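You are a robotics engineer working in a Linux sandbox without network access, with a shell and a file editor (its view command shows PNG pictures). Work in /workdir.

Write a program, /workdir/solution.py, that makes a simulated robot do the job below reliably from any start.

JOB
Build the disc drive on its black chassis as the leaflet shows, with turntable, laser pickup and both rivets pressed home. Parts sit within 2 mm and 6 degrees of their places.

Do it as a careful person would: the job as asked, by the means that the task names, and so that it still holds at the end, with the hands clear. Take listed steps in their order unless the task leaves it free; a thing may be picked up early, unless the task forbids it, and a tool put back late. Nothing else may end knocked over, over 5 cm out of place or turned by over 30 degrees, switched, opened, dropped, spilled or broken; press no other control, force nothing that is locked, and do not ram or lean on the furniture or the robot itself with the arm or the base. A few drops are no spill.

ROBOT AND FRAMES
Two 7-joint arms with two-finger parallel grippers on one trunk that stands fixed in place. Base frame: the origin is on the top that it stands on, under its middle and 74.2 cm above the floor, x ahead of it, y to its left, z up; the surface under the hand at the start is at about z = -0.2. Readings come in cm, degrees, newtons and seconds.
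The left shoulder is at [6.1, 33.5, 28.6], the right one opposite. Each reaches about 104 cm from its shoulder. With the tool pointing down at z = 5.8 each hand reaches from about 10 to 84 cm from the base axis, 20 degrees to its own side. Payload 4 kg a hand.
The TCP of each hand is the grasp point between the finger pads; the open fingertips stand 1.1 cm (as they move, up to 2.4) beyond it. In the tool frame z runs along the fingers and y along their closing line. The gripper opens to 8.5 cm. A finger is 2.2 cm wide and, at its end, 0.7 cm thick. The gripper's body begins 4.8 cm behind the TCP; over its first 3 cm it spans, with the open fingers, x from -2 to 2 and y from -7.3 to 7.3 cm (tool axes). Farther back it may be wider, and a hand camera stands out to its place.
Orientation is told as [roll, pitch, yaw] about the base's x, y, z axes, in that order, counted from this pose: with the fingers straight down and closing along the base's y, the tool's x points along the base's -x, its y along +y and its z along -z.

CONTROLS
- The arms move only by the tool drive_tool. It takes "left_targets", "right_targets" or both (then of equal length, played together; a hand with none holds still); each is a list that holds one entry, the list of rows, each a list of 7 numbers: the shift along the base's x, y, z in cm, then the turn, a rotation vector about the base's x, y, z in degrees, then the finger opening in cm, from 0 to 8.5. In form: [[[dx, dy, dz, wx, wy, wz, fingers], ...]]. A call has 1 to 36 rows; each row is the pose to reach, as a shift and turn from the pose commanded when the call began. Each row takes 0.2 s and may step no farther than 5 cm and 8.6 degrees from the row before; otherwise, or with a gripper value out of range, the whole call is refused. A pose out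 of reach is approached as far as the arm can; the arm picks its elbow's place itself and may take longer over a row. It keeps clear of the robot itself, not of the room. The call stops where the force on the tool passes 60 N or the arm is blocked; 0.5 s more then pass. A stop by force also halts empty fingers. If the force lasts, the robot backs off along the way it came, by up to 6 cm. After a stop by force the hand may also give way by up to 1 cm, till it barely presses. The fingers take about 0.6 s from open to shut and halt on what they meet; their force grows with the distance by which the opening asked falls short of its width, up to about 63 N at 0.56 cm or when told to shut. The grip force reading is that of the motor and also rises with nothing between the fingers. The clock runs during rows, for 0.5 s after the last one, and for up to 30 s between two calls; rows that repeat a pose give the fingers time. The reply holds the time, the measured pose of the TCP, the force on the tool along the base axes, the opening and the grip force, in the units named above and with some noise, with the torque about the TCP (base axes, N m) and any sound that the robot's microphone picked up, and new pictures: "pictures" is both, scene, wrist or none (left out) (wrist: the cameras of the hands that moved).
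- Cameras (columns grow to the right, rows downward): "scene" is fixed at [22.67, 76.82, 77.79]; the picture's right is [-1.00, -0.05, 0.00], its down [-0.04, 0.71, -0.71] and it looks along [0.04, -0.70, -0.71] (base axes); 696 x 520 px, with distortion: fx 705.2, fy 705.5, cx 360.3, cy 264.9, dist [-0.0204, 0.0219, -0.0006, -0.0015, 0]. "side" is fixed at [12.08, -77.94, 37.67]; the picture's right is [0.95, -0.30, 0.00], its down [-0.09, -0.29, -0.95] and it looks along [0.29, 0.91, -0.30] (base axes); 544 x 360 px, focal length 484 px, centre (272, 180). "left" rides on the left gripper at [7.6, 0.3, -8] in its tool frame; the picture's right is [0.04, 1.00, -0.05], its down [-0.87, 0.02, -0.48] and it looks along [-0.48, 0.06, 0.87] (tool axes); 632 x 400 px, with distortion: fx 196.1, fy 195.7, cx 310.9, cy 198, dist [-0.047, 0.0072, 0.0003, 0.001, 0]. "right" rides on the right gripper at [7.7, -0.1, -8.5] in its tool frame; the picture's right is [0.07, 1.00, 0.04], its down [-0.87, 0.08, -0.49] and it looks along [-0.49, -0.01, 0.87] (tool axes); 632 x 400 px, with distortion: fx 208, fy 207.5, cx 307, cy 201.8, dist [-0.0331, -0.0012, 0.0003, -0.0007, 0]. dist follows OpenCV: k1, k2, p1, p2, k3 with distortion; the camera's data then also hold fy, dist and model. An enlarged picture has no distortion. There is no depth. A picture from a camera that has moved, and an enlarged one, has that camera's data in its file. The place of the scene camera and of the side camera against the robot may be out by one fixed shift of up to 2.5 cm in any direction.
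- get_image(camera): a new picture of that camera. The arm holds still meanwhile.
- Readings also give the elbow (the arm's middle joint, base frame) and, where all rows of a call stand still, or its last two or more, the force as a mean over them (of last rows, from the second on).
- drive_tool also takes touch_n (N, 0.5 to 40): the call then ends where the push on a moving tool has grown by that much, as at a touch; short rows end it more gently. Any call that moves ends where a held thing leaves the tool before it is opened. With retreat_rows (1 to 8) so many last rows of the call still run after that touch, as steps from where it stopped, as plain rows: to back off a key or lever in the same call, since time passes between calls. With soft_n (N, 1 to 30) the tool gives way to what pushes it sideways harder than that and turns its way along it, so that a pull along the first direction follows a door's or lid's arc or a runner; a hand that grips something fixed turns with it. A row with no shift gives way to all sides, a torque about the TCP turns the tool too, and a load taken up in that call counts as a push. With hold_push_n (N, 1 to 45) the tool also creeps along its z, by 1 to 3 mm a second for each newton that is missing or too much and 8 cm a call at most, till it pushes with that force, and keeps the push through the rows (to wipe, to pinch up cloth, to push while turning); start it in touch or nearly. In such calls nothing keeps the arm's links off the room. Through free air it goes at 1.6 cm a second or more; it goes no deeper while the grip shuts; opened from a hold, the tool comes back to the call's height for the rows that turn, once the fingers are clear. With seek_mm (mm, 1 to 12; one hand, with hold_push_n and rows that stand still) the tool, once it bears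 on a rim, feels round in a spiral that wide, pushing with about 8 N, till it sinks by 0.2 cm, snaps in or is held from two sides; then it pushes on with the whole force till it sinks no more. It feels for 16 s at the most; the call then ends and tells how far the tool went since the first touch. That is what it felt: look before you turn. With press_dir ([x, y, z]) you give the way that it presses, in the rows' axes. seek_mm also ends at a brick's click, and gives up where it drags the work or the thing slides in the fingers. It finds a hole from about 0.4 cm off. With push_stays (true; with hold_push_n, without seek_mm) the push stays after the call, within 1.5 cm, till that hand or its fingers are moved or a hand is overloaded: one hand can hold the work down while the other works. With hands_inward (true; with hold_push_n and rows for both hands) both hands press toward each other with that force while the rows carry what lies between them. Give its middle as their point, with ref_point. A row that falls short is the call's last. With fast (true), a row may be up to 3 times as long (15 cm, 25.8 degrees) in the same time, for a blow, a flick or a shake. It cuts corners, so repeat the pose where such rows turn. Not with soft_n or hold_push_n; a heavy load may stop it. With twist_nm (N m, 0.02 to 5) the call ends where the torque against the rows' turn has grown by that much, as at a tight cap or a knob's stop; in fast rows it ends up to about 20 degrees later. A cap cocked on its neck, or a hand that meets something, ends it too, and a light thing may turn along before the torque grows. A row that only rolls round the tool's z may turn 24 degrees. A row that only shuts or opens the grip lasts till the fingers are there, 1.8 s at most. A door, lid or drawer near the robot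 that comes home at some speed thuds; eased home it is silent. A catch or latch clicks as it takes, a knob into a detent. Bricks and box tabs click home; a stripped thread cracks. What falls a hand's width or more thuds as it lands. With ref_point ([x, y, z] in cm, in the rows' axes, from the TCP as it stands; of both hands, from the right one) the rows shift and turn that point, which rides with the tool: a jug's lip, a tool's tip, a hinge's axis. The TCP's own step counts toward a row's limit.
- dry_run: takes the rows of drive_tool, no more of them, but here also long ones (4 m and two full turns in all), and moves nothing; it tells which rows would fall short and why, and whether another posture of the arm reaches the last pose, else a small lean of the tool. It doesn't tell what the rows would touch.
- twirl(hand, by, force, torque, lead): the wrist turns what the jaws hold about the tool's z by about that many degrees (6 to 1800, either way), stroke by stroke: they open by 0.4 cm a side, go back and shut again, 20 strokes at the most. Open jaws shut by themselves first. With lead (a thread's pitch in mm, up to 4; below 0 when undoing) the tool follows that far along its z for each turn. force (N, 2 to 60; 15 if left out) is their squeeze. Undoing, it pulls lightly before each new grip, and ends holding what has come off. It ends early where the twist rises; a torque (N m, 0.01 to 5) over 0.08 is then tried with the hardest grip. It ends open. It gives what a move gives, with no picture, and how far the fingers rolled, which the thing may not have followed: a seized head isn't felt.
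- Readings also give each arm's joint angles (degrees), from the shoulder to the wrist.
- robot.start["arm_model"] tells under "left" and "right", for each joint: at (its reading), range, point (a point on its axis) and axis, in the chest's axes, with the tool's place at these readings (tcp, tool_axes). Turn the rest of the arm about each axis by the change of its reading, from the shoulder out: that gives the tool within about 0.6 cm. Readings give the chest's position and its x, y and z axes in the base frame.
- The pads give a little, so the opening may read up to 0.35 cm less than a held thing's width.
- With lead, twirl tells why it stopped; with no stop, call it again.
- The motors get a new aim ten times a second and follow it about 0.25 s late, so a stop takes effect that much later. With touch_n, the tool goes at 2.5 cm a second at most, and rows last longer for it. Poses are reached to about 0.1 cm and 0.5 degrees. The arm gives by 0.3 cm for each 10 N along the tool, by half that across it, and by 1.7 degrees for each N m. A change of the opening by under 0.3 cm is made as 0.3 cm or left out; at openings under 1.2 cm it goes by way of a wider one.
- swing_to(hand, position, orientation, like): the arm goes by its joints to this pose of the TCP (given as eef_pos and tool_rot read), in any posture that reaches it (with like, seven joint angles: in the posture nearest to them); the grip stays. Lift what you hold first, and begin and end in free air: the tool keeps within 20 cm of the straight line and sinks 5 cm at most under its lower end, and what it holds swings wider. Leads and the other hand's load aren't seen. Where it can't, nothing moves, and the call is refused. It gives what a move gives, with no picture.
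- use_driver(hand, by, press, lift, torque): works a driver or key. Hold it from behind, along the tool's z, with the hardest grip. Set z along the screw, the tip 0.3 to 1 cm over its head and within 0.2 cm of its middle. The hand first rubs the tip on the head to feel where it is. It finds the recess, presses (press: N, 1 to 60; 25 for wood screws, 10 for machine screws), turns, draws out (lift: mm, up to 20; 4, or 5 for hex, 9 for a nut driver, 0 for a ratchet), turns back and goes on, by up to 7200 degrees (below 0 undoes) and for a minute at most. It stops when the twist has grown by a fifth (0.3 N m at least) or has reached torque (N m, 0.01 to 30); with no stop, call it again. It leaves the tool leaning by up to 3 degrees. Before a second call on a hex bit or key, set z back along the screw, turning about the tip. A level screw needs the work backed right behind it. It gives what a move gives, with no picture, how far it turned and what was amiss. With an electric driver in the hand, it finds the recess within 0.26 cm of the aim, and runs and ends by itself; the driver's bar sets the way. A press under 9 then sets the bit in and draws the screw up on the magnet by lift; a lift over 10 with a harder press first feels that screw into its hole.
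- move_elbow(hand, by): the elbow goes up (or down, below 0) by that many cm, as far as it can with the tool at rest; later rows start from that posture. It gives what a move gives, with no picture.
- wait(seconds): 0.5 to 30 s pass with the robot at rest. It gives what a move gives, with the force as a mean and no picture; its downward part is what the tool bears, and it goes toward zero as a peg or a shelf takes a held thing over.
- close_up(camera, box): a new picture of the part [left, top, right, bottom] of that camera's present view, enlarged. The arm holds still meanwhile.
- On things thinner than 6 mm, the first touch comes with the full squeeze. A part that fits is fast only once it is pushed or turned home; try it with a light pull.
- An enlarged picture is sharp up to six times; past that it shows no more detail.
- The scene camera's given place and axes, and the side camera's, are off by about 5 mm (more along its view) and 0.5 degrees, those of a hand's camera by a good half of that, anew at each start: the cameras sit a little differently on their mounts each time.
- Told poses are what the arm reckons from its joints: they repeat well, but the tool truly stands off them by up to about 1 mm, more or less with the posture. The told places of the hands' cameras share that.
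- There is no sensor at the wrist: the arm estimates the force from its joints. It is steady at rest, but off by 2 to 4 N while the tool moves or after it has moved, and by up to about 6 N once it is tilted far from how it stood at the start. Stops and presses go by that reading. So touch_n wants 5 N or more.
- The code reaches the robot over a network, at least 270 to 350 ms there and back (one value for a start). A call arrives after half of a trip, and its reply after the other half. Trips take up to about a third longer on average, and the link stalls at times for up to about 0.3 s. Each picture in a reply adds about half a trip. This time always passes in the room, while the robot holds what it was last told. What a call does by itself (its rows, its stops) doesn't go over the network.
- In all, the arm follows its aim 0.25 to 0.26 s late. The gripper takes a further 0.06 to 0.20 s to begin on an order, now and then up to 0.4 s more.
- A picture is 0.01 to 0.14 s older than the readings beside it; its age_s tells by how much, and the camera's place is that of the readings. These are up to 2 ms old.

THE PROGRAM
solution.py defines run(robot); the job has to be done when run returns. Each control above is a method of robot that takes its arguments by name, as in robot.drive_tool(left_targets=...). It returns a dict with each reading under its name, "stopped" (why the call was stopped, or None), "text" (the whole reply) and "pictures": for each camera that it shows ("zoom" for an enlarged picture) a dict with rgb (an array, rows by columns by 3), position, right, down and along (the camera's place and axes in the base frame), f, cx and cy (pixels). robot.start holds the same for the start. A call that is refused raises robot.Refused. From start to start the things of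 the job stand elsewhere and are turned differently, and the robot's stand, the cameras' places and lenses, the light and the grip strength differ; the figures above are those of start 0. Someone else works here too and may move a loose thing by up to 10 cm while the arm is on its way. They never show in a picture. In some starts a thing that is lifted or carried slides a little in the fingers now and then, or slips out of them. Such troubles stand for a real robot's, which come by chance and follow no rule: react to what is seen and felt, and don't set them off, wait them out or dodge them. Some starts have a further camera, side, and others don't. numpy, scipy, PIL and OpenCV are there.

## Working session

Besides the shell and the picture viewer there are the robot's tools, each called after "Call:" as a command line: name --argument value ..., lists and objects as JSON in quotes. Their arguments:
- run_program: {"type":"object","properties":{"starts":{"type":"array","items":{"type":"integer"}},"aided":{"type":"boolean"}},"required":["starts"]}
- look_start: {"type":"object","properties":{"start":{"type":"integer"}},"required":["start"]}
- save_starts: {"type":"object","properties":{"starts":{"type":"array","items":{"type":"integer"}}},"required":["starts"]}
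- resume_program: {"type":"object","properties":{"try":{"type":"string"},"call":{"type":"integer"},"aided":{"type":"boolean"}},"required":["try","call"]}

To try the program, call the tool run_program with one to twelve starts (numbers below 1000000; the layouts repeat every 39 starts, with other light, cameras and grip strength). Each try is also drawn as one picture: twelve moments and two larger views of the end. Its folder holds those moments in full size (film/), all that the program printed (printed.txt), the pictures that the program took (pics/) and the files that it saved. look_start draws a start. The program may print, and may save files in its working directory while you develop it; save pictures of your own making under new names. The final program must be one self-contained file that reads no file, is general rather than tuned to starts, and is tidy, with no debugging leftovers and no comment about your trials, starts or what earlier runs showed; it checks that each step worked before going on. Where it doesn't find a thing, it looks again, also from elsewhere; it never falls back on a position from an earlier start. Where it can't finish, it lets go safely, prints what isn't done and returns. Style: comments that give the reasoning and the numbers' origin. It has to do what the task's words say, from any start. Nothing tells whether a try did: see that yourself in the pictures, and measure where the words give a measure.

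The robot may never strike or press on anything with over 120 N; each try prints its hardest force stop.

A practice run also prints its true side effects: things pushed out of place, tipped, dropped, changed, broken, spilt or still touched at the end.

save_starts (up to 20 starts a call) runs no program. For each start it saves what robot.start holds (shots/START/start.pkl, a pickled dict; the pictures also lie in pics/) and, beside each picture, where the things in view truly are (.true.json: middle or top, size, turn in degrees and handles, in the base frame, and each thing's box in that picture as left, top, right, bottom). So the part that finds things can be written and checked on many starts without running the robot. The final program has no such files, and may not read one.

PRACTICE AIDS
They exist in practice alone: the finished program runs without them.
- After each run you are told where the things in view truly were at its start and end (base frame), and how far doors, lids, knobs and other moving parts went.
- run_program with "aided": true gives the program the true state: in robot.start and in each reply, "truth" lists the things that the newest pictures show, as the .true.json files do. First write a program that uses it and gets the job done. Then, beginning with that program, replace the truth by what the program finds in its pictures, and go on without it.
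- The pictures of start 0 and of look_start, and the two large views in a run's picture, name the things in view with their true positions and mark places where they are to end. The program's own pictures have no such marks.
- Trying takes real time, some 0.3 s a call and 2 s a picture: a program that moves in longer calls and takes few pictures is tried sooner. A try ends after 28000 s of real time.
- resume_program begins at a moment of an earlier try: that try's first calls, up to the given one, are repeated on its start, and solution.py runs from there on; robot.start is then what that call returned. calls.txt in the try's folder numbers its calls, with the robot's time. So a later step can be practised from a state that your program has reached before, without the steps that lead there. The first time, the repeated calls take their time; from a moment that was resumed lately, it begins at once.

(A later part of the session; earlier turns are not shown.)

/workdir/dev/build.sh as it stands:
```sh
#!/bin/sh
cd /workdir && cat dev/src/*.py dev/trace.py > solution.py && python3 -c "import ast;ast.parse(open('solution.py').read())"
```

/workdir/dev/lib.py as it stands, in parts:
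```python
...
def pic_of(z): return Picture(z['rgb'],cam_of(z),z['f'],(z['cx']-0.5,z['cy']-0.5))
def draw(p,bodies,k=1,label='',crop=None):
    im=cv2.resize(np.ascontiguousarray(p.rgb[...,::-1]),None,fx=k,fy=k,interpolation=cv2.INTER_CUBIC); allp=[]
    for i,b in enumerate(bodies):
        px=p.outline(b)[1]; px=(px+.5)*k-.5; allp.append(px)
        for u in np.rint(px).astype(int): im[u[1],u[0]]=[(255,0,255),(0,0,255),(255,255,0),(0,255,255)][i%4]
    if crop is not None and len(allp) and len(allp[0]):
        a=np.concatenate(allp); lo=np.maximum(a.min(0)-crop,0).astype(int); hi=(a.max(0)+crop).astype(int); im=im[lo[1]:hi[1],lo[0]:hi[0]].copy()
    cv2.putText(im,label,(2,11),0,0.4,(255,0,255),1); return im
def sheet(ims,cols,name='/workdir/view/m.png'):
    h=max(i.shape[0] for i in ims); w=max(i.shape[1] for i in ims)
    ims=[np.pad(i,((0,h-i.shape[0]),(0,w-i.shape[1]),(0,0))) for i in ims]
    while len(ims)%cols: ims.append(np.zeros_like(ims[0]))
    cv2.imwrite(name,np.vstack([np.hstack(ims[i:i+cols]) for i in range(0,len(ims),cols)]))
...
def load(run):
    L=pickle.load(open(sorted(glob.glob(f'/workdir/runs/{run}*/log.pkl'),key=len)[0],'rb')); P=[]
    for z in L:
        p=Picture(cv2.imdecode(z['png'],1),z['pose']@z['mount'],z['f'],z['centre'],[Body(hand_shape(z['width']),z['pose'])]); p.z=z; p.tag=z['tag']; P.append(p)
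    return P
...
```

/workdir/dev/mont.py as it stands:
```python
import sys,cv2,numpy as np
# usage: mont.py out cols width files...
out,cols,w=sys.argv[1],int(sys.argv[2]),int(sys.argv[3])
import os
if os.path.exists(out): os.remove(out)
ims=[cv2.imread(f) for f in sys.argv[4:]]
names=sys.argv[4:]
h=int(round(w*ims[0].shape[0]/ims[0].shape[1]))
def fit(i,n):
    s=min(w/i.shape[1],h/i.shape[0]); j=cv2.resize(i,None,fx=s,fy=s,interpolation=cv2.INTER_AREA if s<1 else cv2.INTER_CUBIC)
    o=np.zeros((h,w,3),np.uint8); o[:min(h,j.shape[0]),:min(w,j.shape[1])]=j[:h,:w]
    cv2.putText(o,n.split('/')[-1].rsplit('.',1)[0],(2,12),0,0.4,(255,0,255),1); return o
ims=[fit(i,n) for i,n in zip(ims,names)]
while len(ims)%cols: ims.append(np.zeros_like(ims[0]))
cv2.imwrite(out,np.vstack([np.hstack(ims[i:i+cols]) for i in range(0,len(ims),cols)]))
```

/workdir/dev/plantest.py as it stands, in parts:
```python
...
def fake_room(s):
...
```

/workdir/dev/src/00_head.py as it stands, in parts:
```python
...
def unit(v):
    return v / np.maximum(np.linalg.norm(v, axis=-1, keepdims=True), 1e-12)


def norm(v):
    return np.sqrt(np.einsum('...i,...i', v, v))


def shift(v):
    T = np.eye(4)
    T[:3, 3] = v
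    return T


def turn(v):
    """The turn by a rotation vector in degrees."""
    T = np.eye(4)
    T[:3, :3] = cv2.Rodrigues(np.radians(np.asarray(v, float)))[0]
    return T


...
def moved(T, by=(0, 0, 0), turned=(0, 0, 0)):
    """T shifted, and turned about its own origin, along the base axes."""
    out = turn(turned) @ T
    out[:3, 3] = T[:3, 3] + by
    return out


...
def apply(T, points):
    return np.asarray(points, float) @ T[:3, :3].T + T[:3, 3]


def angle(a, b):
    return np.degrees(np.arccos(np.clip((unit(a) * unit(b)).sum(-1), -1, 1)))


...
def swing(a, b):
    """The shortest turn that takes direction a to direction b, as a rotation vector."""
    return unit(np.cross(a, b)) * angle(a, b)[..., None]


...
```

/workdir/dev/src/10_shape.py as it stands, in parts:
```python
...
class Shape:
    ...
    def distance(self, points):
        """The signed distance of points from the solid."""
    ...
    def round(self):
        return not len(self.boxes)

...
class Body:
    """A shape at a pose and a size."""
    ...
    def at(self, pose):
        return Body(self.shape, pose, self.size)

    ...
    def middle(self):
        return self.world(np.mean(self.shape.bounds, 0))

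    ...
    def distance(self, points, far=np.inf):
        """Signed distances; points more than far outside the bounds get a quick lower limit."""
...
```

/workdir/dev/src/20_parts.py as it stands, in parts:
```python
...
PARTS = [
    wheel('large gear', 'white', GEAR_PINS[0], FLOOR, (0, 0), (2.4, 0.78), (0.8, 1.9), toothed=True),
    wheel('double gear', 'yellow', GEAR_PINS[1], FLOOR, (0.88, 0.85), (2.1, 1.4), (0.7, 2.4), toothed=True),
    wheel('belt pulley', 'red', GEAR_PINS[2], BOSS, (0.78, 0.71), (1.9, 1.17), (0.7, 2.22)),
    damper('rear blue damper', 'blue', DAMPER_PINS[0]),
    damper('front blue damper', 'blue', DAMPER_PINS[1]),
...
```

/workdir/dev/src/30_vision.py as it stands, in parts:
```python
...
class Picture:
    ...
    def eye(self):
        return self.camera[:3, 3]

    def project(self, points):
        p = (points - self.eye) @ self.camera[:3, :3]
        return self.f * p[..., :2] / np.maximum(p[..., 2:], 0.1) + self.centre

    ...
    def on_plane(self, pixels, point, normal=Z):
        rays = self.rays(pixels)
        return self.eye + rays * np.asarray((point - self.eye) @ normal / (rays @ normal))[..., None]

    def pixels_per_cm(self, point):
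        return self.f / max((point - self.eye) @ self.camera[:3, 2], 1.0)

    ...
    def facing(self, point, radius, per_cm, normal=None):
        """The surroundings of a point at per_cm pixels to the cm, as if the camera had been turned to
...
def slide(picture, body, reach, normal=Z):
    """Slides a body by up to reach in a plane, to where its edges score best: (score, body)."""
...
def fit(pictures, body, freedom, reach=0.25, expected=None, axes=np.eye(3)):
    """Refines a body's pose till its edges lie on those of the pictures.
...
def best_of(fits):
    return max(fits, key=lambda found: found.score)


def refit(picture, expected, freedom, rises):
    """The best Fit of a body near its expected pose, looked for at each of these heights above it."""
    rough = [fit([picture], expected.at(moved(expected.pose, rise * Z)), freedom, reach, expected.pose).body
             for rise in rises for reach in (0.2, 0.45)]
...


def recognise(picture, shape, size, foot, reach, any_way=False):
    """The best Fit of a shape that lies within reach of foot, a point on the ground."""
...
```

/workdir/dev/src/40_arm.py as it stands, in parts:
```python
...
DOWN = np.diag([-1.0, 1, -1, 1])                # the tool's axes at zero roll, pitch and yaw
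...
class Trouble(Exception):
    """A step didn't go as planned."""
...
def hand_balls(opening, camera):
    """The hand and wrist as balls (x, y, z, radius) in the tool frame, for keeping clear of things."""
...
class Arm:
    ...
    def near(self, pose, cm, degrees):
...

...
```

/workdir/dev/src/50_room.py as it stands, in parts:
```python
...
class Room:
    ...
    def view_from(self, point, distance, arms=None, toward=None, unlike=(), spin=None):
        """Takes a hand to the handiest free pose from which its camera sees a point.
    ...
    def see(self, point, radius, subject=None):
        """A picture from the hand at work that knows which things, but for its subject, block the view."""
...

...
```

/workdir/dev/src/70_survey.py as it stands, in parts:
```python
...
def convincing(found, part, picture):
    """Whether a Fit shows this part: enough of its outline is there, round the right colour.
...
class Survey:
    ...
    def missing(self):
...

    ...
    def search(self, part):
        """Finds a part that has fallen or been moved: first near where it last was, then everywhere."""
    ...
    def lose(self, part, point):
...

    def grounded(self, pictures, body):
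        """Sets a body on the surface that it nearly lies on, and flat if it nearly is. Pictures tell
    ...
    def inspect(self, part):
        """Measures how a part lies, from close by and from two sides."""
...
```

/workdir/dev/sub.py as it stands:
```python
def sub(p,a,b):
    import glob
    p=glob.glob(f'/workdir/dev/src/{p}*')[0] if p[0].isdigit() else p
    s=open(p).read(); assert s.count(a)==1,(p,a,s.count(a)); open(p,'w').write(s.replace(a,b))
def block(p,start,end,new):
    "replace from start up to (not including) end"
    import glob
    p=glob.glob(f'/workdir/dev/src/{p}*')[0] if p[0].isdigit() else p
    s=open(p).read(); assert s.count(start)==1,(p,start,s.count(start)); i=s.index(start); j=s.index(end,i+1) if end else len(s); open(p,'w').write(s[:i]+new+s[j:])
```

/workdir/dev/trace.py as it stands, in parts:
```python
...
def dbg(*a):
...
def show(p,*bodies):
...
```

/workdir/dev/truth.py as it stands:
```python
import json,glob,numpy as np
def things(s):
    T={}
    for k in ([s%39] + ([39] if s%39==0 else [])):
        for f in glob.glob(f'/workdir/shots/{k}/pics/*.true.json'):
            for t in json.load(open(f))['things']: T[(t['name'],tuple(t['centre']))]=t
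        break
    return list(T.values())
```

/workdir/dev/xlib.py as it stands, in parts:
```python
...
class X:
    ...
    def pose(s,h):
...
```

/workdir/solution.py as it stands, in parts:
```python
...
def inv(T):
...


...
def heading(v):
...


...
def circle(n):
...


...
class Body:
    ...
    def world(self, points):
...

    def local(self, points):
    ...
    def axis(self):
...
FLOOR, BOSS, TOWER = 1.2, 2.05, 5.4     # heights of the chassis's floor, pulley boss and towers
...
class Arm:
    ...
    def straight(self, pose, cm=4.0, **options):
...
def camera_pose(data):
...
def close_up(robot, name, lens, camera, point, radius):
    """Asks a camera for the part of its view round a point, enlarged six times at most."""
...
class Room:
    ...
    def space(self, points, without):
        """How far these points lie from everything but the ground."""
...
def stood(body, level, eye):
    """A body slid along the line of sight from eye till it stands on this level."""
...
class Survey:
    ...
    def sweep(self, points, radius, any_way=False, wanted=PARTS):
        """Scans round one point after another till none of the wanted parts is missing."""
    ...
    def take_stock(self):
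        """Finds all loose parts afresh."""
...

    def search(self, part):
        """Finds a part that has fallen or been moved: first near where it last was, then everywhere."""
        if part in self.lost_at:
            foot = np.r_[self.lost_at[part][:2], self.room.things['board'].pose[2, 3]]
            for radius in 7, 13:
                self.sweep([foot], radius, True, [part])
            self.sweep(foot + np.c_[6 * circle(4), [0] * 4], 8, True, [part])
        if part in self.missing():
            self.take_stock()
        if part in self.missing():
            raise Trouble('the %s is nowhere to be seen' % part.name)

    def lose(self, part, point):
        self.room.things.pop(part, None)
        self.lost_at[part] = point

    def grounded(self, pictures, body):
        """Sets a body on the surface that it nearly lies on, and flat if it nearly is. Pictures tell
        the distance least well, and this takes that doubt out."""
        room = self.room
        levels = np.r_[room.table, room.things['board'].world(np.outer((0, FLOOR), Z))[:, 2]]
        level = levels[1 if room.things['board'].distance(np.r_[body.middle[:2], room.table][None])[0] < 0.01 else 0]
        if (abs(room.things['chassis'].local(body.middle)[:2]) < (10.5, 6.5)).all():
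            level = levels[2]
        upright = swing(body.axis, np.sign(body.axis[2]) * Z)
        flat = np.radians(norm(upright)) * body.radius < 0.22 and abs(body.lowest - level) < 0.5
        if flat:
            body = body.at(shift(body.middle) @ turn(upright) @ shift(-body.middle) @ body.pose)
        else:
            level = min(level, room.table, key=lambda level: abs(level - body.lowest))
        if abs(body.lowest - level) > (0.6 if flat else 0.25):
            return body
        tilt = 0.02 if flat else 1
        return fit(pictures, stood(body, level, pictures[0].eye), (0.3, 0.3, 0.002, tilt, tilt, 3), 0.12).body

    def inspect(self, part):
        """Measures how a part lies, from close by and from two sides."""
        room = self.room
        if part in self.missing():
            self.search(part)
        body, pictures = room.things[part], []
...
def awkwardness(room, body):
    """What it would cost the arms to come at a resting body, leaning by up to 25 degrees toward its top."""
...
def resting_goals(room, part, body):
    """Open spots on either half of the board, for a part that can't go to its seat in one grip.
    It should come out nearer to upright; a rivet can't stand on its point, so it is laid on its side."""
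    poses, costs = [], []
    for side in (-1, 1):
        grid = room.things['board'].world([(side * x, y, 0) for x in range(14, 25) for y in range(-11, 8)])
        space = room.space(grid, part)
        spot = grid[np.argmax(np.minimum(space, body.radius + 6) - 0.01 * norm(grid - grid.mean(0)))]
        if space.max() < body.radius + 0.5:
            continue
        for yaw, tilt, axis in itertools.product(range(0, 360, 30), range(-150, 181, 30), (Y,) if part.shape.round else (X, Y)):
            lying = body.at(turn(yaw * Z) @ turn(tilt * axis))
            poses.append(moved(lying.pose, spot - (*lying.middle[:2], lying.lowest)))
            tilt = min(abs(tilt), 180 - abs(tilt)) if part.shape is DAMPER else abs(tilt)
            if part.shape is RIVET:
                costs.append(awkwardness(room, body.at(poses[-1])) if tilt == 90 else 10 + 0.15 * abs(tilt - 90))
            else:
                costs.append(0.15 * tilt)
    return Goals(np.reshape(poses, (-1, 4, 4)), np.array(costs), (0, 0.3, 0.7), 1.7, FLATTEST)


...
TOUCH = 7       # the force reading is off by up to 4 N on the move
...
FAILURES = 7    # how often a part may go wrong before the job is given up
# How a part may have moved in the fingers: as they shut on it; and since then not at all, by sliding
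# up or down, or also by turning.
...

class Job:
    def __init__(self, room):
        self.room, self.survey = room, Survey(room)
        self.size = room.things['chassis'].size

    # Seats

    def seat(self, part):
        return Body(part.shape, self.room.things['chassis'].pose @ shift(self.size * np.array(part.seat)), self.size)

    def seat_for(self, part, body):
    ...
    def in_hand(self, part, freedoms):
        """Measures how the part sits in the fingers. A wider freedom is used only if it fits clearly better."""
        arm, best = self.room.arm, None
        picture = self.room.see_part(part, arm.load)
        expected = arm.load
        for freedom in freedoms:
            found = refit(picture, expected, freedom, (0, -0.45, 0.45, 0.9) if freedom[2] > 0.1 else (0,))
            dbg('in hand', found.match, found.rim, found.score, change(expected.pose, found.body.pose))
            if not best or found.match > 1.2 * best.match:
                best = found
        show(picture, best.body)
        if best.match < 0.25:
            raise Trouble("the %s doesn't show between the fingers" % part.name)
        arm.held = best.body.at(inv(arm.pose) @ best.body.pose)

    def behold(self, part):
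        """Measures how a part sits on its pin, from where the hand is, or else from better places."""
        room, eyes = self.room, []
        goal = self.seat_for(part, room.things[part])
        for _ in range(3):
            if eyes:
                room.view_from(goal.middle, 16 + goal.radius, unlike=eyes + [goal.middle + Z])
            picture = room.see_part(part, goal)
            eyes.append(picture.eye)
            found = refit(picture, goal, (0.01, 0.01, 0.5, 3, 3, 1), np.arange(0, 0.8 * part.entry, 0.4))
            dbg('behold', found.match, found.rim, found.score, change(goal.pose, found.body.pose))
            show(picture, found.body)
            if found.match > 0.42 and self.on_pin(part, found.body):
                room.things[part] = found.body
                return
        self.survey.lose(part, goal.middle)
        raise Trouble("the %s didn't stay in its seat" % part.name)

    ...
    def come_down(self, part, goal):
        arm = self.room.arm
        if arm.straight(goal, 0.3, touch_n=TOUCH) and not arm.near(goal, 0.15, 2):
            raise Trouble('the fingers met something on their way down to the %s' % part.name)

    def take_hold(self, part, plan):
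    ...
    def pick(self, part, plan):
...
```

```bash
cd /workdir && sed -n '85,215p' dev/src/30_vision.py; dev/lg 016_start84 | grep -a '^lay_out\|^inspect' | awk '/^lay/{print} /^inspect/{printf "%s ",$2}'; dev/lg 016_start84 | grep -a -A2 '^  #25[46] '
```

```text
        low = np.concatenate(pieces).min(0)
        k = 160 / (np.concatenate(pieces) - low).max()
        mask = np.zeros((166, 166), np.uint8)
        for corners in pieces:
            cv2.fillConvexPoly(mask, cv2.convexHull(np.rint((corners - low) * k + 3).astype(np.int32)), 1)
        column, row = np.clip(np.rint((pixels - low) * k + 3), 0, 165).astype(int).T
        return (cv2.distanceTransform(mask, cv2.DIST_L2, 3)[row, column] - 2.5) / k

    def outline(self, body):
        """The body's edges as this picture should show them: points, their pixels and normals, and
        which of them lie on the silhouette. Edges too close together to be told apart count once."""
        eye = body.local(self.eye)
        points, tangents = body.shape.edges(eye)
        per_cm = self.pixels_per_cm(body.middle)
        if body.shape.toothed and per_cm > 1.3 * COARSE:    # only the hub has smooth edges
            hub = norm(points[:, :2]) < body.shape.cones[-1, 2] + 0.01
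            points, tangents = points[hub], tangents[hub]
        world = body.world(points)
        pixels = self.project(world)
        inset = self.inset(body, pixels)
        keep = np.flatnonzero(self.contains(pixels) & ((inset <= 0) | (inset > 2)))
        keep = keep[~body.shape.hides(points[keep], eye)]
        for other in self.blockers:
            if self.overlap(body, other):
                keep = keep[~other.hides(world[keep], self.eye, grow=-0.08)]
        keep = keep[np.argsort(inset[keep])]
        cells = pixels[keep] // max(body.shape.spacing * per_cm, 1.5)
        keep = keep[np.unique(cells @ (1, 9999), return_index=True)[1]]
        along = unit(self.project(world[keep] + 0.01 * tangents[keep] @ body.pose[:3, :3].T) - pixels[keep])
        return world[keep], pixels[keep], np.c_[-along[:, 1], along[:, 0]], inset[keep] <= 0

    def edges_across(self, pixels, normals, reach):
        """Edges met along each normal: their offsets in pixels and their strengths from 0 to 1."""
        steps = np.arange(-reach - 1, reach + 2, dtype=np.float32)
        where = (pixels[:, None] + steps[:, None] * normals[:, None]).astype(np.float32)
        t = cv2.remap(self.tensor, where, None, cv2.INTER_CUBIC)
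        cos2, sin2 = doubled(normals).T
        aligned = t[..., 1] * cos2[:, None] + t[..., 2] * sin2[:, None]
        slope = np.sqrt(np.maximum(t[..., 0] + aligned, 0))
        a, b, c = slope[:, :-2], slope[:, 1:-1], slope[:, 2:]
        strength = np.clip(aligned / (abs(t[..., 0]) + 1), 0, 1)[:, 1:-1] ** 2 * ((b > a) & (b >= c))
        return steps[1:-1] + np.clip((c - a) / (2 * np.maximum(2 * b - a - c, 1e-6)), -0.5, 0.5), strength


def lens_matrix(f, centre):
    return np.array([[f, 0, centre[0]], [0, f, centre[1]], [0, 0, 1.0]])


def doubled(normals):
    return np.c_[normals[:, 0] ** 2 - normals[:, 1] ** 2, 2 * normals[:, 0] * normals[:, 1]]


def stakes(outer):
    """What an edge point loses if it isn't seen; it wins 1 if it is. Inner edges often don't show."""
    return np.where(outer, 1.2, 0.3)


def slide(picture, body, reach, normal=Z):
    """Slides a body by up to reach in a plane, to where its edges score best: (score, body)."""
    _, pixels, normals, outer = picture.outline(body)
    if len(pixels) < 12:
        return -np.inf, body
    r = int(reach * picture.pixels_per_cm(body.middle)) + 1
    pixels = np.rint(pixels).astype(int)
    low, high = pixels.min(0), pixels.max(0) + 1
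    template = np.zeros((*(high - low)[::-1], 2), np.float32)
    template[pixels[:, 1] - low[1], pixels[:, 0] - low[0]] = doubled(normals) * (1 + stakes(outer))[:, None]
    t = cv2.copyMakeBorder(picture.tensor, r, r, r, r, cv2.BORDER_CONSTANT)[low[1]:high[1] + 2 * r, low[0]:high[0] + 2 * r]
    _, best, _, where = cv2.minMaxLoc(cv2.matchTemplate(t[..., 1:] / (t[..., :1] + 4), template, cv2.TM_CCORR))
    middle = body.middle
    to = picture.on_plane(picture.project(middle) + where - r, middle, normal)
    # A rough pose misses many edges by a pixel or two, so it stakes only half.
    return best - stakes(outer).sum() / 2, body.at(moved(body.pose, to - middle))


class Fit:
    """A body laid over pictures. match is the share of its edges that they show, rim the share of its
    silhouette; score also grows with how much of the pictures it explains."""

    def __init__(self, body, shown=np.zeros(0), outer=np.zeros(0, bool)):
        self.body = body
        self.match = shown.sum() / max(len(shown), 1)
        self.rim = shown[outer].sum() / max(outer.sum(), 1)
        self.score = (shown - (1 - shown) * stakes(outer)).sum()


def fit(pictures, body, freedom, reach=0.25, expected=None, axes=np.eye(3)):
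    """Refines a body's pose till its edges lie on those of the pictures.

    freedom gives the standard deviations of the shift and turn from the expected pose, along axes.
    Each edge point looks for its edge within a distance that shrinks from reach to about a pixel.
    """
    expected = body.pose if expected is None else expected
    root = np.kron(np.eye(2), axes) / np.asarray(freedom, float)
    prior = root @ root.T
    if body.shape.toothed:
        pictures = pictures + [picture.facing(body.middle, body.radius + 2, COARSE) for picture in pictures]
    for reaches in ((reach, 0.7 * reach, 0.5 * reach), (0.35 * reach, 0.25 * reach, 0.18 * reach), (0.12 * reach, 0, 0)):
        views, outers = [], []
        for picture in pictures:
            world, pixels, normals, outer = picture.outline(body)
            if len(world) < 12:
                continue
            outers.append(outer)
            per_cm = picture.pixels_per_cm(body.middle)
            # How far each edge point moves along its normal, in pixels, per cm and per degree.
            depth = (world - picture.eye) @ picture.camera[:3, 2]
            lean = ((pixels - picture.centre) * normals).sum(1)
            slope = np.c_[picture.f * normals, -lean] @ picture.camera[:3, :3].T / depth[:, None]
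            jacobian = np.c_[slope, np.radians(np.cross(world - body.pose[:3, 3], slope))]
            views.append((per_cm, jacobian, *picture.edges_across(pixels, normals, int(2 * reaches[0] * per_cm) + 3)))
        if not views:
            return Fit(body)
        step, drift = np.zeros(6), change(expected, body.pose)
        for r in reaches:
            information, pull, shown = np.zeros((6, 6)), np.zeros(6), []
            for per_cm, jacobian, offsets, strength in views:
                width = max(r * per_cm, 0.015 * per_cm, 1.0)
                weights = strength * np.exp(-0.5 * ((offsets - (jacobian @ step)[:, None]) / width) ** 2)
                best = (np.arange(len(weights)), weights.argmax(1))
                shown.append(weights[best])
                # Neighbouring points share their errors, so a picture counts as 40 readings at most.
                w = weights[best] * min(1.0, 40 / len(weights)) / (0.5 * width) ** 2
                information += (jacobian.T * w) @ jacobian
                pull += (jacobian.T * w) @ offsets[best]
            step = np.linalg.solve(information + prior, pull - prior @ drift)
        body = body.at(moved(body.pose, step[:3], step[3:]))
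    return Fit(body, np.concatenate(shown), np.concatenate(outers))


def passes_for(rgb, colour):
lay_out [35.21 -15.4 0.6] -91.21 0.99 [0 0 0 0 0 0] [1 1 1]
lay_out [35.24 -15.54 0.49] -91.18 1 [-0.2 0.1 -0.01 -0.11 0.33 0.15] [1.04 1.07 1]
lay_out [35.32 -15.43 0.49] -91.09 1 [-0.3 -0.15 0.47 0.09 0.18 0] [1 1.07 1.04]
0.59 0.54 0.64 0.6 0.75 0.78 0.73 0.74 0.8 0.79 0.81 0.73 0.8 0.71 0.72 0.62 0.79 0.62 0.8 0.51 0.78 0.56 0.84 0.66 0.72 0.75 0.65 0.67 0.73 0.73 0.68 0.71 0.62 0.59 0.7 0.69 0.77 0.65 0.76 0.64   #254 455/412s r drive 7  [31.72 -41.79 14.09] [-0.1 -0.2 -149.9] F [1 0.6 2] w 8.53 0.1 q [13 12 38 132 -12 39 63]  
inspect 0.8 0.91 197.55
  #256 458/414s r drive 3  [31.38 -46.54 11.91] [-19 10.6 -151.8] F [2.9 -2 1.3] w 8.53 0.2 q [-25 26 25 121 -30 56 102]  
inspect 0.51 0.6 119.23
grounded [0 0 0 0 0 0]
```

```bash
cd /workdir && cat > dev/near.py <<'E'
# near.py START nseated side x y z r p y width [dz]: nearest balls
__name__='x'
exec(open('dev/plantest.py').read())
s=int(sys.argv[1])%39; n=int(sys.argv[2]); v=list(map(float,sys.argv[4:]))
room,ch=fake_room(s)
for part in PARTS[:n]: room.things[part]=Body(part.shape,ch.pose@shift(np.multiply(part.seat,ch.size)),ch.size)
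arm=room.arms[sys.argv[3]=='l']; T=shift(v[:3]); T[:3,:3]=Rotation.from_euler('xyz',v[3:6],degrees=True).as_matrix(); T=T@DOWN
B=hand_balls(v[6],arm.mount); c=apply(T,B[:,:3])
for name,b in room.things.items():
    d=b.distance(c)-B[:,3]
    if d.min()<2: print(getattr(name,'name',name),[(B[i].round(1).tolist(),round(d[i],2)) for i in np.argsort(d)[:2]])
E
python3 dev/near.py 84 12 r 26.32 -12.2 3.5 0 -17 126 1.79; echo; python3 dev/near.py 102 13 r 33.31 12.15 3.7 0.1 59.7 -59.7 2.2;  dev/lg 016_start102 | awk '/^== front rivet 0/,/^== front rivet 1/' | cut -c1-150 | grep -v 'move_\|^inspect\|^in hand' | awk '!/^  #/||/touch/'; sed -n 8,30p dev/src/30_vision.py; sed -n '/^def refit/,/^def /p' dev/src/30_vision.py
```

```text
chassis [([1.1, -1.6, 2.4, 0.0], np.float64(0.27)), ([1.4, -1.6, -2.1, 0.7], np.float64(0.33))]
board [([1.1, -1.6, 2.4, 0.0], np.float64(0.29)), ([1.1, -0.9, 2.4, 0.0], np.float64(0.29))]
block [([-1.1, 1.6, 2.4, 0.0], np.float64(-0.03)), ([-0.3, 1.8, 1.0, 0.6], np.float64(0.07))]
large gear [([0.3, -1.8, 1.0, 0.6], np.float64(1.69)), ([0.3, -1.8, 0.3, 0.6], np.float64(1.72))]
laser pickup [([8.0, -0.3, -9.6, 3.3], np.float64(1.7)), ([0.0, 0.0, -9.0, 4.0], np.float64(5.93))]
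clamp bridge [([1.4, -1.6, -2.1, 0.7], np.float64(0.38)), ([1.1, -1.5, -4.9, 1.0], np.float64(0.5))]
rear rivet [([0.3, 1.8, 1.0, 0.6], np.float64(1.54)), ([-0.3, 1.8, 1.0, 0.6], np.float64(1.77))]
front rivet [([-1.1, 0.9, 2.4, 0.0], np.float64(0.29)), ([-1.1, -0.9, 2.4, 0.0], np.float64(0.42))]

chassis [([0.0, 0.0, -9.0, 4.0], np.float64(1.77)), ([0.0, 0.0, -12.0, 4.3], np.float64(2.13))]
board [([-1.1, -1.8, 2.4, 0.0], np.float64(1.15)), ([-1.1, -1.1, 2.4, 0.0], np.float64(1.15))]
double gear [([0.0, 0.0, -9.0, 4.0], np.float64(1.86)), ([0.0, -4.7, -4.8, 1.5], np.float64(2.46))]
belt pulley [([0.0, 0.0, -9.0, 4.0], np.float64(1.2)), ([0.0, 0.0, -12.0, 4.3], np.float64(1.6))]
clamp bridge [([0.0, 0.0, -15.0, 4.8], np.float64(1.62)), ([0.0, 0.0, -12.0, 4.3], np.float64(2.27))]
rear rivet [([0.0, 0.0, -15.0, 4.8], np.float64(2.0)), ([0.0, 0.0, -19.0, 5.2], np.float64(2.29))]
== front rivet 0
grounded [-0.02 0.03 -0.1 -0.48 -0.26 0]
lies [26.65 24.88 0.59] 180 0.0
plan False 26.74 left 24 6 0
before grip 0.78 0.88 72.46 [0.02 0.02 0 0.02 0.01 0]
  #488 921/905s l drive 8 {'touch_n': 7} [26.73 24.73 2.38] [0 -24 108.3] F [0.1 0.3 1.9] w 2.24 0.1 q [51 39 17 131 5 30 29]  
gripped 1.2 1.2 36.8
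  #493 930/913s l drive 9 {'touch_n': 7} [33.7 14.08 3.18] [0.3 6.1 30.1] F [0.6 0.2 1.5] w 1.2 36.6 q [14 36 -20 123 15 25 104]  
grounded [0 0 -0.09 -0.21 0.07 0]
lies [32.51 13.41 1.42] 180 0.83
plan False 25.09 right 60 30 0.7
before grip 0.77 0.95 38.64 [-0.04 0.06 0 -0.04 -0.02 0]
  #507 972/951s r drive 8 {'touch_n': 7} [33.31 12.15 3.7] [0.1 59.7 -59.7] F [2.2 -0.1 2.8] w 2.2 0 q [22 61 -8 101 -73 55 157] TOUCH 
TROUBLE the fingers met something on their way down to the front rivet
== front rivet 1
COARSE = 7.5    # pixels to the cm at which a gear's teeth, 0.27 apart, merge into a round edge


class Picture:
    """A picture without distortion, with the camera's pose and the things that may block its view."""

    def __init__(self, rgb, camera, f, centre, blockers=(), valid=1):
        self.rgb, self.camera, self.f, self.centre = rgb, camera, f, np.array(centre, float)
        self.blockers = list(blockers)
        self.valid = np.pad(np.ones(np.subtract(rgb.shape[:2], 4), np.uint8), 2) * valid

    @property
    def eye(self):
        return self.camera[:3, 3]

    def project(self, points):
        p = (points - self.eye) @ self.camera[:3, :3]
        return self.f * p[..., :2] / np.maximum(p[..., 2:], 0.1) + self.centre

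    def rays(self, pixels):
        p = (np.asarray(pixels, float) - self.centre) / self.f
        return p @ self.camera[:3, :2].T + self.camera[:3, 2]

def refit(picture, expected, freedom, rises):
    """The best Fit of a body near its expected pose, looked for at each of these heights above it."""
    rough = [fit([picture], expected.at(moved(expected.pose, rise * Z)), freedom, reach, expected.pose).body
             for rise in rises for reach in (0.2, 0.45)]
    return best_of(fit([picture], body, freedom, 0.12, expected.pose) for body in rough)


def recognise(picture, shape, size, foot, reach, any_way=False):
```

```bash
cd /workdir && python3 - <<'E'
exec(open('dev/sub.py').read())
block('70','    def inspect(self, part):',None,'''    def inspect(self, part):
        """Measures how a part lies, from close by and from two sides."""
        room = self.room
        if part in self.missing():
            self.search(part)
        body, pictures = room.things[part], []
        freedom = (0.7, 0.7, 0.7, *[20 / body.radius] * 3)
        while len(pictures) < 2:
            room.view_from(body.middle, 19 + body.radius, unlike=[picture.eye for picture in pictures])
            picture = room.see(body.middle, body.radius + 2.5, part)
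            if pictures:
                found = triangulate(pictures[0], picture, body, freedom)
            else:
                foot = picture.on_plane(picture.project(body.middle), body.lowest * Z)
                found = best_of([home_in([picture], body, freedom),
                                 recognise(picture, part.shape, self.size, foot, 2, part in self.lost_at)])
            pictures.append(picture)
            dbg('inspect', found.match, found.rim, found.score)
            if not convincing(found, part, pictures[0]):
                show(picture, found.body)
                self.lose(part, body.middle)
                raise Trouble("the %s isn't where it was" % part.name)
            body = found.body
        room.things[part] = self.grounded(pictures, body)
        return room.things[part]
''')
block('30','def refit(','def recognise','''def refit(picture, expected, freedom, rises, axes=np.eye(3)):
    """The best Fit of a body near its expected pose, looked for at each of these heights above it."""
    rough = [fit([picture], expected.at(moved(expected.pose, rise * Z)), freedom, reach, expected.pose, axes).body
             for rise in rises for reach in (0.2, 0.45)]
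    return best_of(fit([picture], body, freedom, 0.12, expected.pose, axes) for body in rough)


def home_in(pictures, body, freedom):
    return fit(pictures, fit(pictures, body, freedom, 0.4).body, freedom, 0.2)


def triangulate(first, second, body, freedom):
    """The Fit to two pictures of a body whose distance the first left in doubt. Told poses are out by
    up to 0.1 cm, so the second camera is shifted till the two lines of sight meet."""
    sight = unit(body.middle - first.eye)
    seen = best_of(home_in([second], body.at(moved(body.pose, farther * sight)), freedom) for farther in (0, -0.9, 0.9)).body
    other = unit(seen.middle - second.eye)
    across = unit(np.cross(sight, other))
    farther, nearer, gap = np.linalg.lstsq(np.c_[sight, other, across], seen.middle - body.middle, rcond=0.02)[0]
    second.camera = moved(second.camera, -np.clip(gap, -0.25, 0.25) * across)
    return best_of(fit([first, second], guess.at(moved(guess.pose, body.middle + farther * sight - guess.middle)), freedom, 0.2)
                   for guess in (body, seen))


''')
E
cat > /tmp/d4.py <<'E'
exec(open('dev/lib.py').read())
for run in '016_start84','016_start88','016_start102':
  P=load(run); idx=[i for i,p in enumerate(P) if p.tag.endswith('_gr2')]
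  o=[]
  for a,b in zip(idx[::2],idx[1::2]):
    part=[p for p in PARTS if p.name==P[a].tag.split(':')[0]][0]
    pose,size=P[a].z['bodies'][0]; body=Body(part.shape,pose,size)
    fr=(0.7,0.7,0.7,*[20/body.radius]*3)
    b1=home_in([P[a]],body,fr); old=home_in([P[a],P[b]],body,fr); e=P[b].eye.copy()
    f=triangulate(P[a],P[b],b1.body,fr)
    o.append('%s %.2f/%.2f t%.0f/%.0f z%.2f/%.2f g%.2f'%(part.name.split()[-1][:4],old.match,f.match,angle(old.body.axis,Z),angle(f.body.axis,Z),old.body.middle[2]-body.middle[2],f.body.middle[2]-body.middle[2],norm(e-P[b].eye)))
  print(' | '.join(o))
E
OMP_NUM_THREADS=1 python3 /tmp/d4.py
```

```text
gear 0.53/0.54 t0/0 z-0.02/-0.05 g0.03 | gear 0.60/0.62 t0/0 z0.18/0.18 g0.05 | pull 0.78/0.79 t0/0 z0.02/0.02 g0.02 | damp 0.74/0.73 t0/0 z0.01/-0.00 g0.01 | damp 0.80/0.79 t0/0 z0.10/0.10 g0.01 | damp 0.73/0.78 t0/0 z0.17/0.17 g0.03 | damp 0.70/0.80 t1/0 z-0.02/-0.02 g0.04 | fram 0.62/0.67 t0/0 z-0.05/-0.04 g0.07 | turn 0.61/0.67 t2/3 z0.09/0.09 g0.11 | pick 0.54/0.54 t8/7 z0.69/0.73 g0.01 | pick 0.55/0.58 t5/7 z-0.05/-0.06 g0.02 | brid 0.66/0.81 t1/1 z0.11/0.09 g0.12 | clam 0.74/0.74 t1/1 z0.13/0.12 g0.01 | rive 0.65/0.67 t91/90 z0.06/0.06 g0.00 | rive 0.73/0.75 t90/90 z0.08/0.08 g0.01 | rive 0.70/0.74 t90/90 z-0.04/-0.03 g0.02 | rive 0.58/0.67 t94/90 z0.00/-0.04 g0.04 | rive 0.70/0.72 t90/90 z0.08/0.07 g0.02 | rive 0.65/0.72 t90/90 z-0.00/0.03 g0.08 | rive 0.61/0.72 t91/92 z0.01/0.01 g0.06
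gear 0.56/0.56 t12/12 z-0.03/-0.03 g0.01 | gear 0.66/0.66 t1/0 z0.06/0.06 g0.00 | gear 0.64/0.64 t1/0 z0.10/0.11 g0.02 | pull 0.77/0.77 t0/0 z0.01/0.01 g0.01 | damp 0.72/0.73 t0/0 z0.05/0.05 g0.01 | damp 0.67/0.68 t0/0 z0.01/0.01 g0.01 | damp 0.70/0.71 t1/1 z0.08/0.08 g0.00 | damp 0.74/0.74 t1/1 z-0.01/-0.01 g0.02 | fram 0.60/0.61 t1/1 z-0.08/-0.08 g0.02 | turn 0.59/0.59 t1/1 z0.03/0.02 g0.00 | pick 0.65/0.65 t8/8 z-0.01/-0.00 g0.00 | brid 0.90/0.90 t0/0 z0.05/0.04 g0.02 | clam 0.69/0.71 t0/0 z0.01/0.02 g0.03 | rive 0.64/0.65 t92/91 z0.01/0.01 g0.01 | rive 0.85/0.85 t115/115 z0.03/0.02 g0.00 | rive 0.76/0.76 t90/90 z-0.02/-0.02 g0.01
gear 0.51/0.51 t1/1 z0.05/0.05 g0.01 | gear 0.65/0.66 t1/2 z0.08/0.07 g0.04 | pull 0.76/0.79 t1/0 z-0.09/-0.09 g0.02 | damp 0.74/0.74 t1/1 z0.07/0.07 g0.00 | damp 0.59/0.59 t90/90 z0.00/0.02 g0.01 | damp 0.55/0.58 t91/92 z-0.19/-0.19 g0.03 | damp 0.56/0.60 t90/92 z-0.03/-0.04 g0.06 | damp 0.53/0.54 t88/87 z-0.03/-0.03 g0.01 | damp 0.59/0.60 t90/90 z0.07/0.07 g0.00 | damp 0.75/0.81 t0/0 z-0.00/-0.00 g0.04 | damp 0.81/0.82 t0/0 z-0.06/-0.06 g0.01 | fram 0.57/0.57 t0/0 z0.01/0.01 g0.01 | turn 0.67/0.67 t35/35 z0.00/0.00 g0.01 | pick 0.71/0.72 t25/25 z-0.02/-0.03 g0.02 | brid 0.80/0.81 t1/1 z0.03/0.03 g0.02 | clam 0.76/0.78 t1/1 z0.04/0.04 g0.02 | rive 0.64/0.65 t95/94 z0.00/-0.00 g0.01 | rive 0.70/0.70 t179/179 z0.10/0.10 g0.00 | rive 0.65/0.64 t180/180 z0.09/0.09 g0.02 | rive 0.66/0.68 t180/180 z0.19/0.19 g0.02 | rive 0.58/0.69 t90/90 z0.05/0.05 g0.05
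```

```bash
cd /workdir && cat > /tmp/d5.py <<'E'
exec(open('dev/lib.py').read())
print([round(t['tilt']) for s in range(39) for t in things(s) if t['name']=='laser pickup'])
ims=[]
for run in '016_start84','016_start88':
  P=load(run); idx=[i for i,p in enumerate(P) if p.tag=='laser pickup:_gr2'][-2:]
  for i in idx:
    pose,size=P[i].z['bodies'][0]; body=Body(PARTS[9].shape,pose,size)
    q=P[i].facing(body.middle,2.5,30)
    ims+=[draw(q,[],2)]
    flat=body.at(shift(body.middle)@turn(swing(body.axis,Z))@shift(-body.middle)@body.pose)
    f=home_in([P[i]],flat,(.5,.5,.05,.01,.01,3)); g=home_in([P[i]],body,(.5,.5,.05,10,10,3))
    ims+=[draw(q,[f.body],2,'flat %.2f %.0f'%(f.match,f.score)),draw(q,[g.body],2,'%.0f %.2f %.0f'%(angle(g.body.axis,Z),g.match,g.score))]
sheet(ims,6)
E
OMP_NUM_THREADS=1 python3 /tmp/d5.py
```

```text
[0, 0, 0, 15, 0, 0, 0, 0, 0, 18, 0, 0, 0, 0, 0, 0, 0, 0, 0, 0, 0, 0, 0, 0, 24, 0, 15, 0, 0, 0, 0, 22, 0, 0, 0, 0, 0, 0, 0]
```

View /workdir/view/m.png

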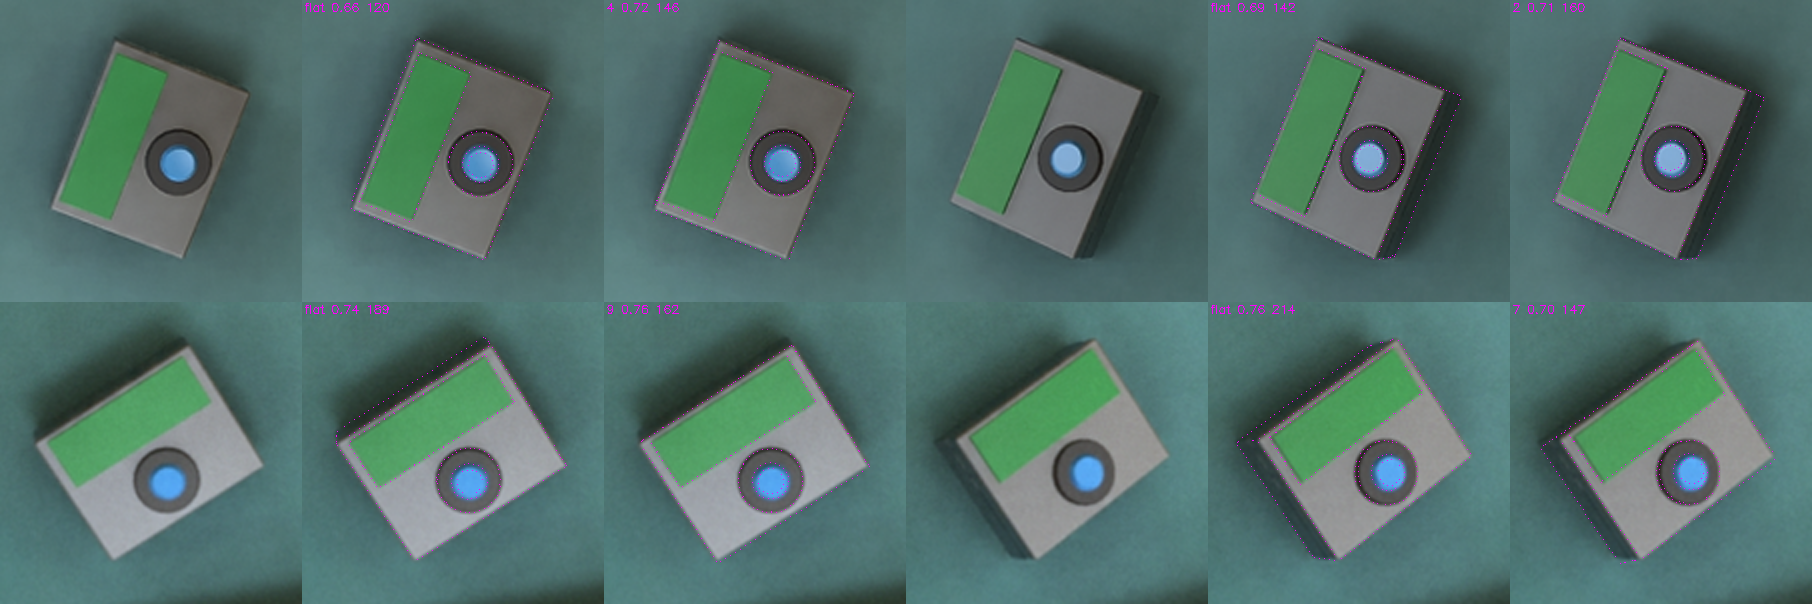

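```bash
cd /workdir && python3 - <<'E'
exec(open('dev/sub.py').read())
block('70','    def search(self, part):','    def inspect(self','''    def search(self, part):
        """Finds a part that has fallen or been moved, and its neighbours: first near where it last was,
        then everywhere."""
        if part in self.lost_at:
            foot = np.r_[self.lost_at[part][:2], self.room.things['board'].pose[2, 3]]
            for radius in 7, 13:
                self.sweep([foot], radius, True, self.lost_at)
            self.sweep(foot + np.c_[6 * circle(4), [0] * 4], 8, True, self.lost_at)
        if part in self.missing():
            self.take_stock()
        if part in self.missing():
            raise Trouble('the %s is nowhere to be seen' % part.name)

    def lose(self, part, point):
        """Forgets where a part is; and those near it, which it or the fingers may have shifted."""
        things = self.room.things
        for other in self.loose:
            if other is part or other in things and things[other].distance(point[None])[0] < 4:
                things.pop(other, None)
                self.lost_at[other] = point

    def grounded(self, pictures, body, part):
        """Sets a body on the surface that it nearly lies on, and flat if it nearly is, or if nothing
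        could prop it up. Pictures tell distance and tilt least well, and this takes that doubt out."""
        room, points = self.room, body.world(body.shape.points)
        board = room.things['board']
        over_board = np.mean(board.distance(points * (1, 1, 0) + room.table * Z) < 0.01)
        level = board.pose[2, 3] if over_board > 0.5 else room.table
        if (abs(room.things['chassis'].local(body.middle)[:2]) < (10.5, 6.5)).all():
            level += self.size * FLOOR
        propped = 0 < over_board < 0.75 or room.space(points, part).min() < 0.2
        upright = swing(body.axis, np.sign(body.axis[2]) * Z)
        flat = norm(upright) < (13 / body.radius if propped else 15) and abs(body.lowest - level) < 0.6
        if flat:
            body = body.at(shift(body.middle) @ turn(upright) @ shift(-body.middle) @ body.pose)
        else:
            level = min(level, room.table, key=lambda level: abs(level - body.lowest))
            if abs(body.lowest - level) > 0.25:
                return body
        tilt = 0.02 if flat else 1
        return fit(pictures, stood(body, level, pictures[0].eye), (0.3, 0.3, 0.002, tilt, tilt, 3), 0.12).body

''')
sub('70',"self.grounded(pictures, body)\n","self.grounded(pictures, body, part)\n")
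sub('80',"costs.append(awkwardness(room, body.at(poses[-1])) if tilt == 90 else 10 + 0.15 * abs(tilt - 90))","costs.append(((tilt - 90) / 20) ** 2 + awkwardness(room, body.at(poses[-1])))")
block('90','# How a part may have moved','\n\nclass Job','''# How a part may have moved between the pads, along the closing line as y: as they shut on it; and
# since then not at all, by sliding up or down, or also by turning.
ON_GRIPPING = (0.15, 0.15, 0.003, 0.1, 0.1, 0.5), (0.2, 0.2, 0.03, 0.5, 4, 0.5)
ON_THE_WAY = (0.003, 0.003, 0.003, 0.03, 0.03, 0.1), (0.003, 0.003, 0.5, 0.03, 0.03, 0.1), (0.1, 0.03, 0.2, 0.5, 6, 0.5)
''')
sub('90','''        expected = arm.load
        for freedom in freedoms:
            found = refit(picture, expected, freedom, (0, -0.45, 0.45, 0.9) if freedom[2] > 0.1 else (0,))
''','''        expected, axes = arm.load, turn((heading(arm.pose[:3, 1]) - 90) * Z)[:3, :3]
        for freedom in freedoms:
            found = refit(picture, expected, freedom, (0, -0.45, 0.45, 0.9) if freedom[2] > 0.1 else (0,), axes)
''')
sub('90','''        room.things[part] = found.body
        goal = found.body.pose @ inv(body.pose) @ plan.pick.pose
''','''        if found.score > 20:    # else too little of it shows to improve on what is known
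            room.things[part] = found.body
        goal = room.things[part].pose @ inv(body.pose) @ plan.pick.pose
''')
sub('90','''        if arm.straight(goal, 0.3, touch_n=TOUCH) and not arm.near(goal, 0.15, 2):
            raise''','''        if arm.straight(goal, 0.3, touch_n=TOUCH) and not arm.near(goal, 0.15, 2):
            self.survey.lose(part, self.room.things[part].middle)
            raise''')
E
sh dev/build.sh; cat >> solution.py <<'E'
_run2=run
def run(robot):
    if robot.start['clock']<1: return _run2(robot)
    r=robot.start; p=np.array(r['right_eef_pos']); print(p,r['right_force'])
    for cam in ('scene','side'):
        try:
            z=robot.get_image(camera=cam)['pictures'][cam]; close_up(robot,cam,z,camera_pose(z),p+(5,-10,5),16)
        except Exception as e: print(e)
    for k in range(3):
        r=robot.drive_tool(right_targets=[[[0,0,-0.1*i,0,0,0,2.2] for i in (1,2,3,3,3)]]); print(r['right_eef_pos'],r['right_force'],r['right_torque'])
E
```

```text
(no output)
```

Call:
resume_program --try "016_start102" --call 507

```text
start 102: the program ran to its end; ended at 980 s after 7 calls; force stops 0; side effects: drive pulley is still touched; picture: runs/017_start102/film.png
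truly, at the start (base frame, cm): rubber damper middle [24.8, 19.2, 1.0], turned 88.0 degrees; rubber damper middle [29.5, 24.8, 0.3], turned -4.0 degrees; rubber damper middle [21.4, 14.3, 1.0], turned -150.0 degrees; rubber damper middle [18.0, 20.5, 0.2], turned 80.0 degrees; motor frame middle [39.8, -27.0, 1.2], turned -138.0 degrees; large gear middle [50.6, 23.0, 0.4], turned 157.0 degrees; double gear middle [32.4, 15.1, 1.5], turned 53.0 degrees; belt pulley middle [46.1, 0.7, 1.4], turned 159.0 degrees; clamp bridge middle [21.0, -18.9, 0.9], turned -2.0 degrees; disc clamper middle [15.5, -12.0, 0.5], turned -27.0 degrees; laser pickup middle [18.4, -2.0, 0.9], turned -46.0 degrees; disc turntable middle [26.7, -30.8, 0.8], turned -34.0 degrees; push rivet middle [32.6, 22.2, 1.0], turned -174.0 degrees; push rivet middle [27.6, 24.9, 0.6], turned 21.0 degrees; drive chassis middle [33.4, -3.9, 3.2], turned -95.0 degrees; disc drive leaflet middle [59.3, -6.0, 12.4], turned -95.0 degrees
truly, at the end (base frame, cm): rubber damper middle [31.7, -2.1, 2.1], turned -144.0 degrees; rubber damper middle [31.1, -10.6, 2.1], turned 73.0 degrees; motor frame middle [33.2, -6.5, 3.6], turned -94.0 degrees; large gear middle [30.8, 2.0, 2.4], turned 179.0 degrees; double gear middle [33.7, 2.9, 2.6], turned 55.0 degrees; belt pulley middle [36.0, 1.6, 3.3], turned 161.0 degrees; clamp bridge middle [33.4, -4.0, 5.9], turned 86.0 degrees; disc clamper middle [33.4, -4.0, 6.0], turned -111.0 degrees; laser pickup middle [33.1, -8.0, 4.3], turned -94.0 degrees; push rivet middle [38.2, -4.3, 5.7], turned 74.0 degrees; push rivet middle [32.5, 13.4, 1.5], turned -51.0 degrees; drive chassis middle [33.4, -3.9, 3.2], turned -94.0 degrees; teal job board middle [32.5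, -3.9, 0.8], turned -95.0 degrees; disc drive leaflet middle [59.3, -6.0, 12.4], turned -95.0 degrees; polishing cloth middle [26.0, 50.7, 1.0], its own corners [[23.3, 62.5, -0.4], [26.8, 53.8, -0.4], [38.1, 39.9, -0.4], [18.3, 46.6, -0.4]], 35% lying open
[33.32 12.15  3.67] [2.2, -0.1, 2.8]
[33.26, 12.14, 3.52] [0.3, 0.2, 6.3] [-0.81, -0.65, 0.4]
[33.3, 12.14, 3.41] [-0.5, -1.1, 10.2] [-1.13, -0.83, 0.27]
[33.29, 12.13, 3.26] [1.0, -1.7, 13.5] [-1.41, -0.85, 0.4]
```

```bash
cd /workdir && ls runs/017_start102/pics | tail; python3 dev/mont.py view/m.png 2 600 $(ls runs/017_start102/pics/*zoom*.png | tail -2)
```

```text
561_scene.json
561_scene.png
562_zoom.json
562_zoom.png
563_side.json
563_side.png
564_zoom.json
564_zoom.png
```

View /workdir/view/m.png

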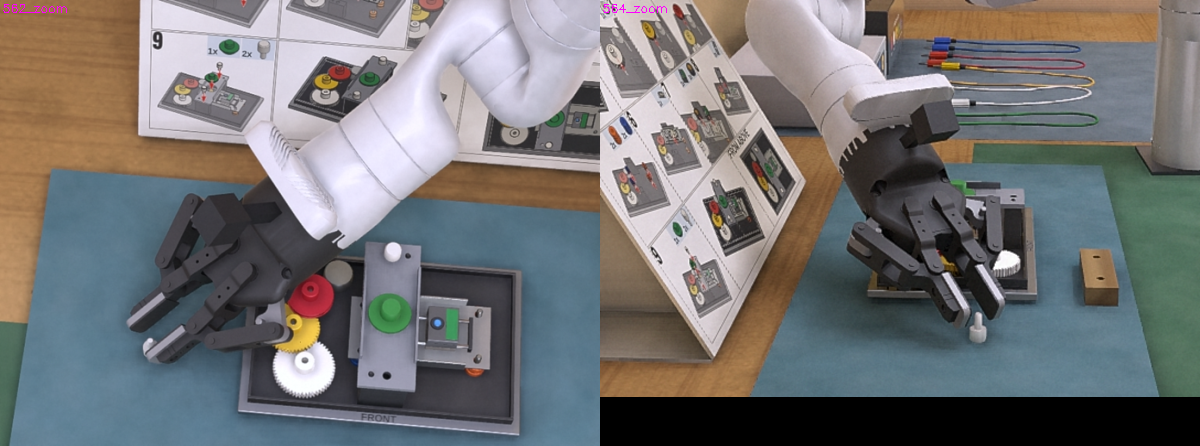

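```bash
cd /workdir && cat > /tmp/d6.py <<'E'
__name__='x'
exec(open('dev/plantest.py').read())
room,ch=fake_room(24)
T=shift([33.32,12.15,3.67]); T[:3,:3]=Rotation.from_euler('xyz',[0.1,59.7,-59.7],degrees=True).as_matrix(); T=T@DOWN
B=hand_balls(2.2,room.arms[0].mount); c=apply(T,B[:,:3]); ims=[]
pul=Body(PARTS[2].shape,ch.pose@shift(np.multiply(PARTS[2].seat,ch.size)),ch.size); q=apply(inv(T),pul.world(pul.shape.points)); print(pul.middle,q[q[:,0].argmax()],q[norm(q[:,:2]).argmin()])
for n in '562','564':
    z=json.load(open(f'runs/017_start102/pics/{n}_zoom.json')); z['rgb']=cv2.imread(f'runs/017_start102/pics/{n}_zoom.png')[...,::-1].copy(); 
    if 'right' not in z: print(z)
    p=pic_of(z); f=home_in([p],slide(p,ch,2)[1],(1,1,1,.01,.01,.01)); p.camera=moved(p.camera,ch.middle-f.body.middle); print(f.match,ch.middle-f.body.middle)
    im=draw(p,[pul],1)
    for x,r in zip(c,B[:,3]):
        if r>1.2: cv2.circle(im,tuple(np.rint(p.project(x)).astype(int)),int(r*p.pixels_per_cm(x)),(0,255,255),1)
    ims.append(im)
sheet(ims,2)
E
python3 /tmp/d6.py
```

```text
[36.02  1.52  3.32] [-4.43 -2.99 -8.93] [-4.55 -2.55 -9.13]
0.404431286348374 [ 1.16  0.37 -0.48]
0.23153926568008998 [ 0.1   2.41 -0.18]
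```

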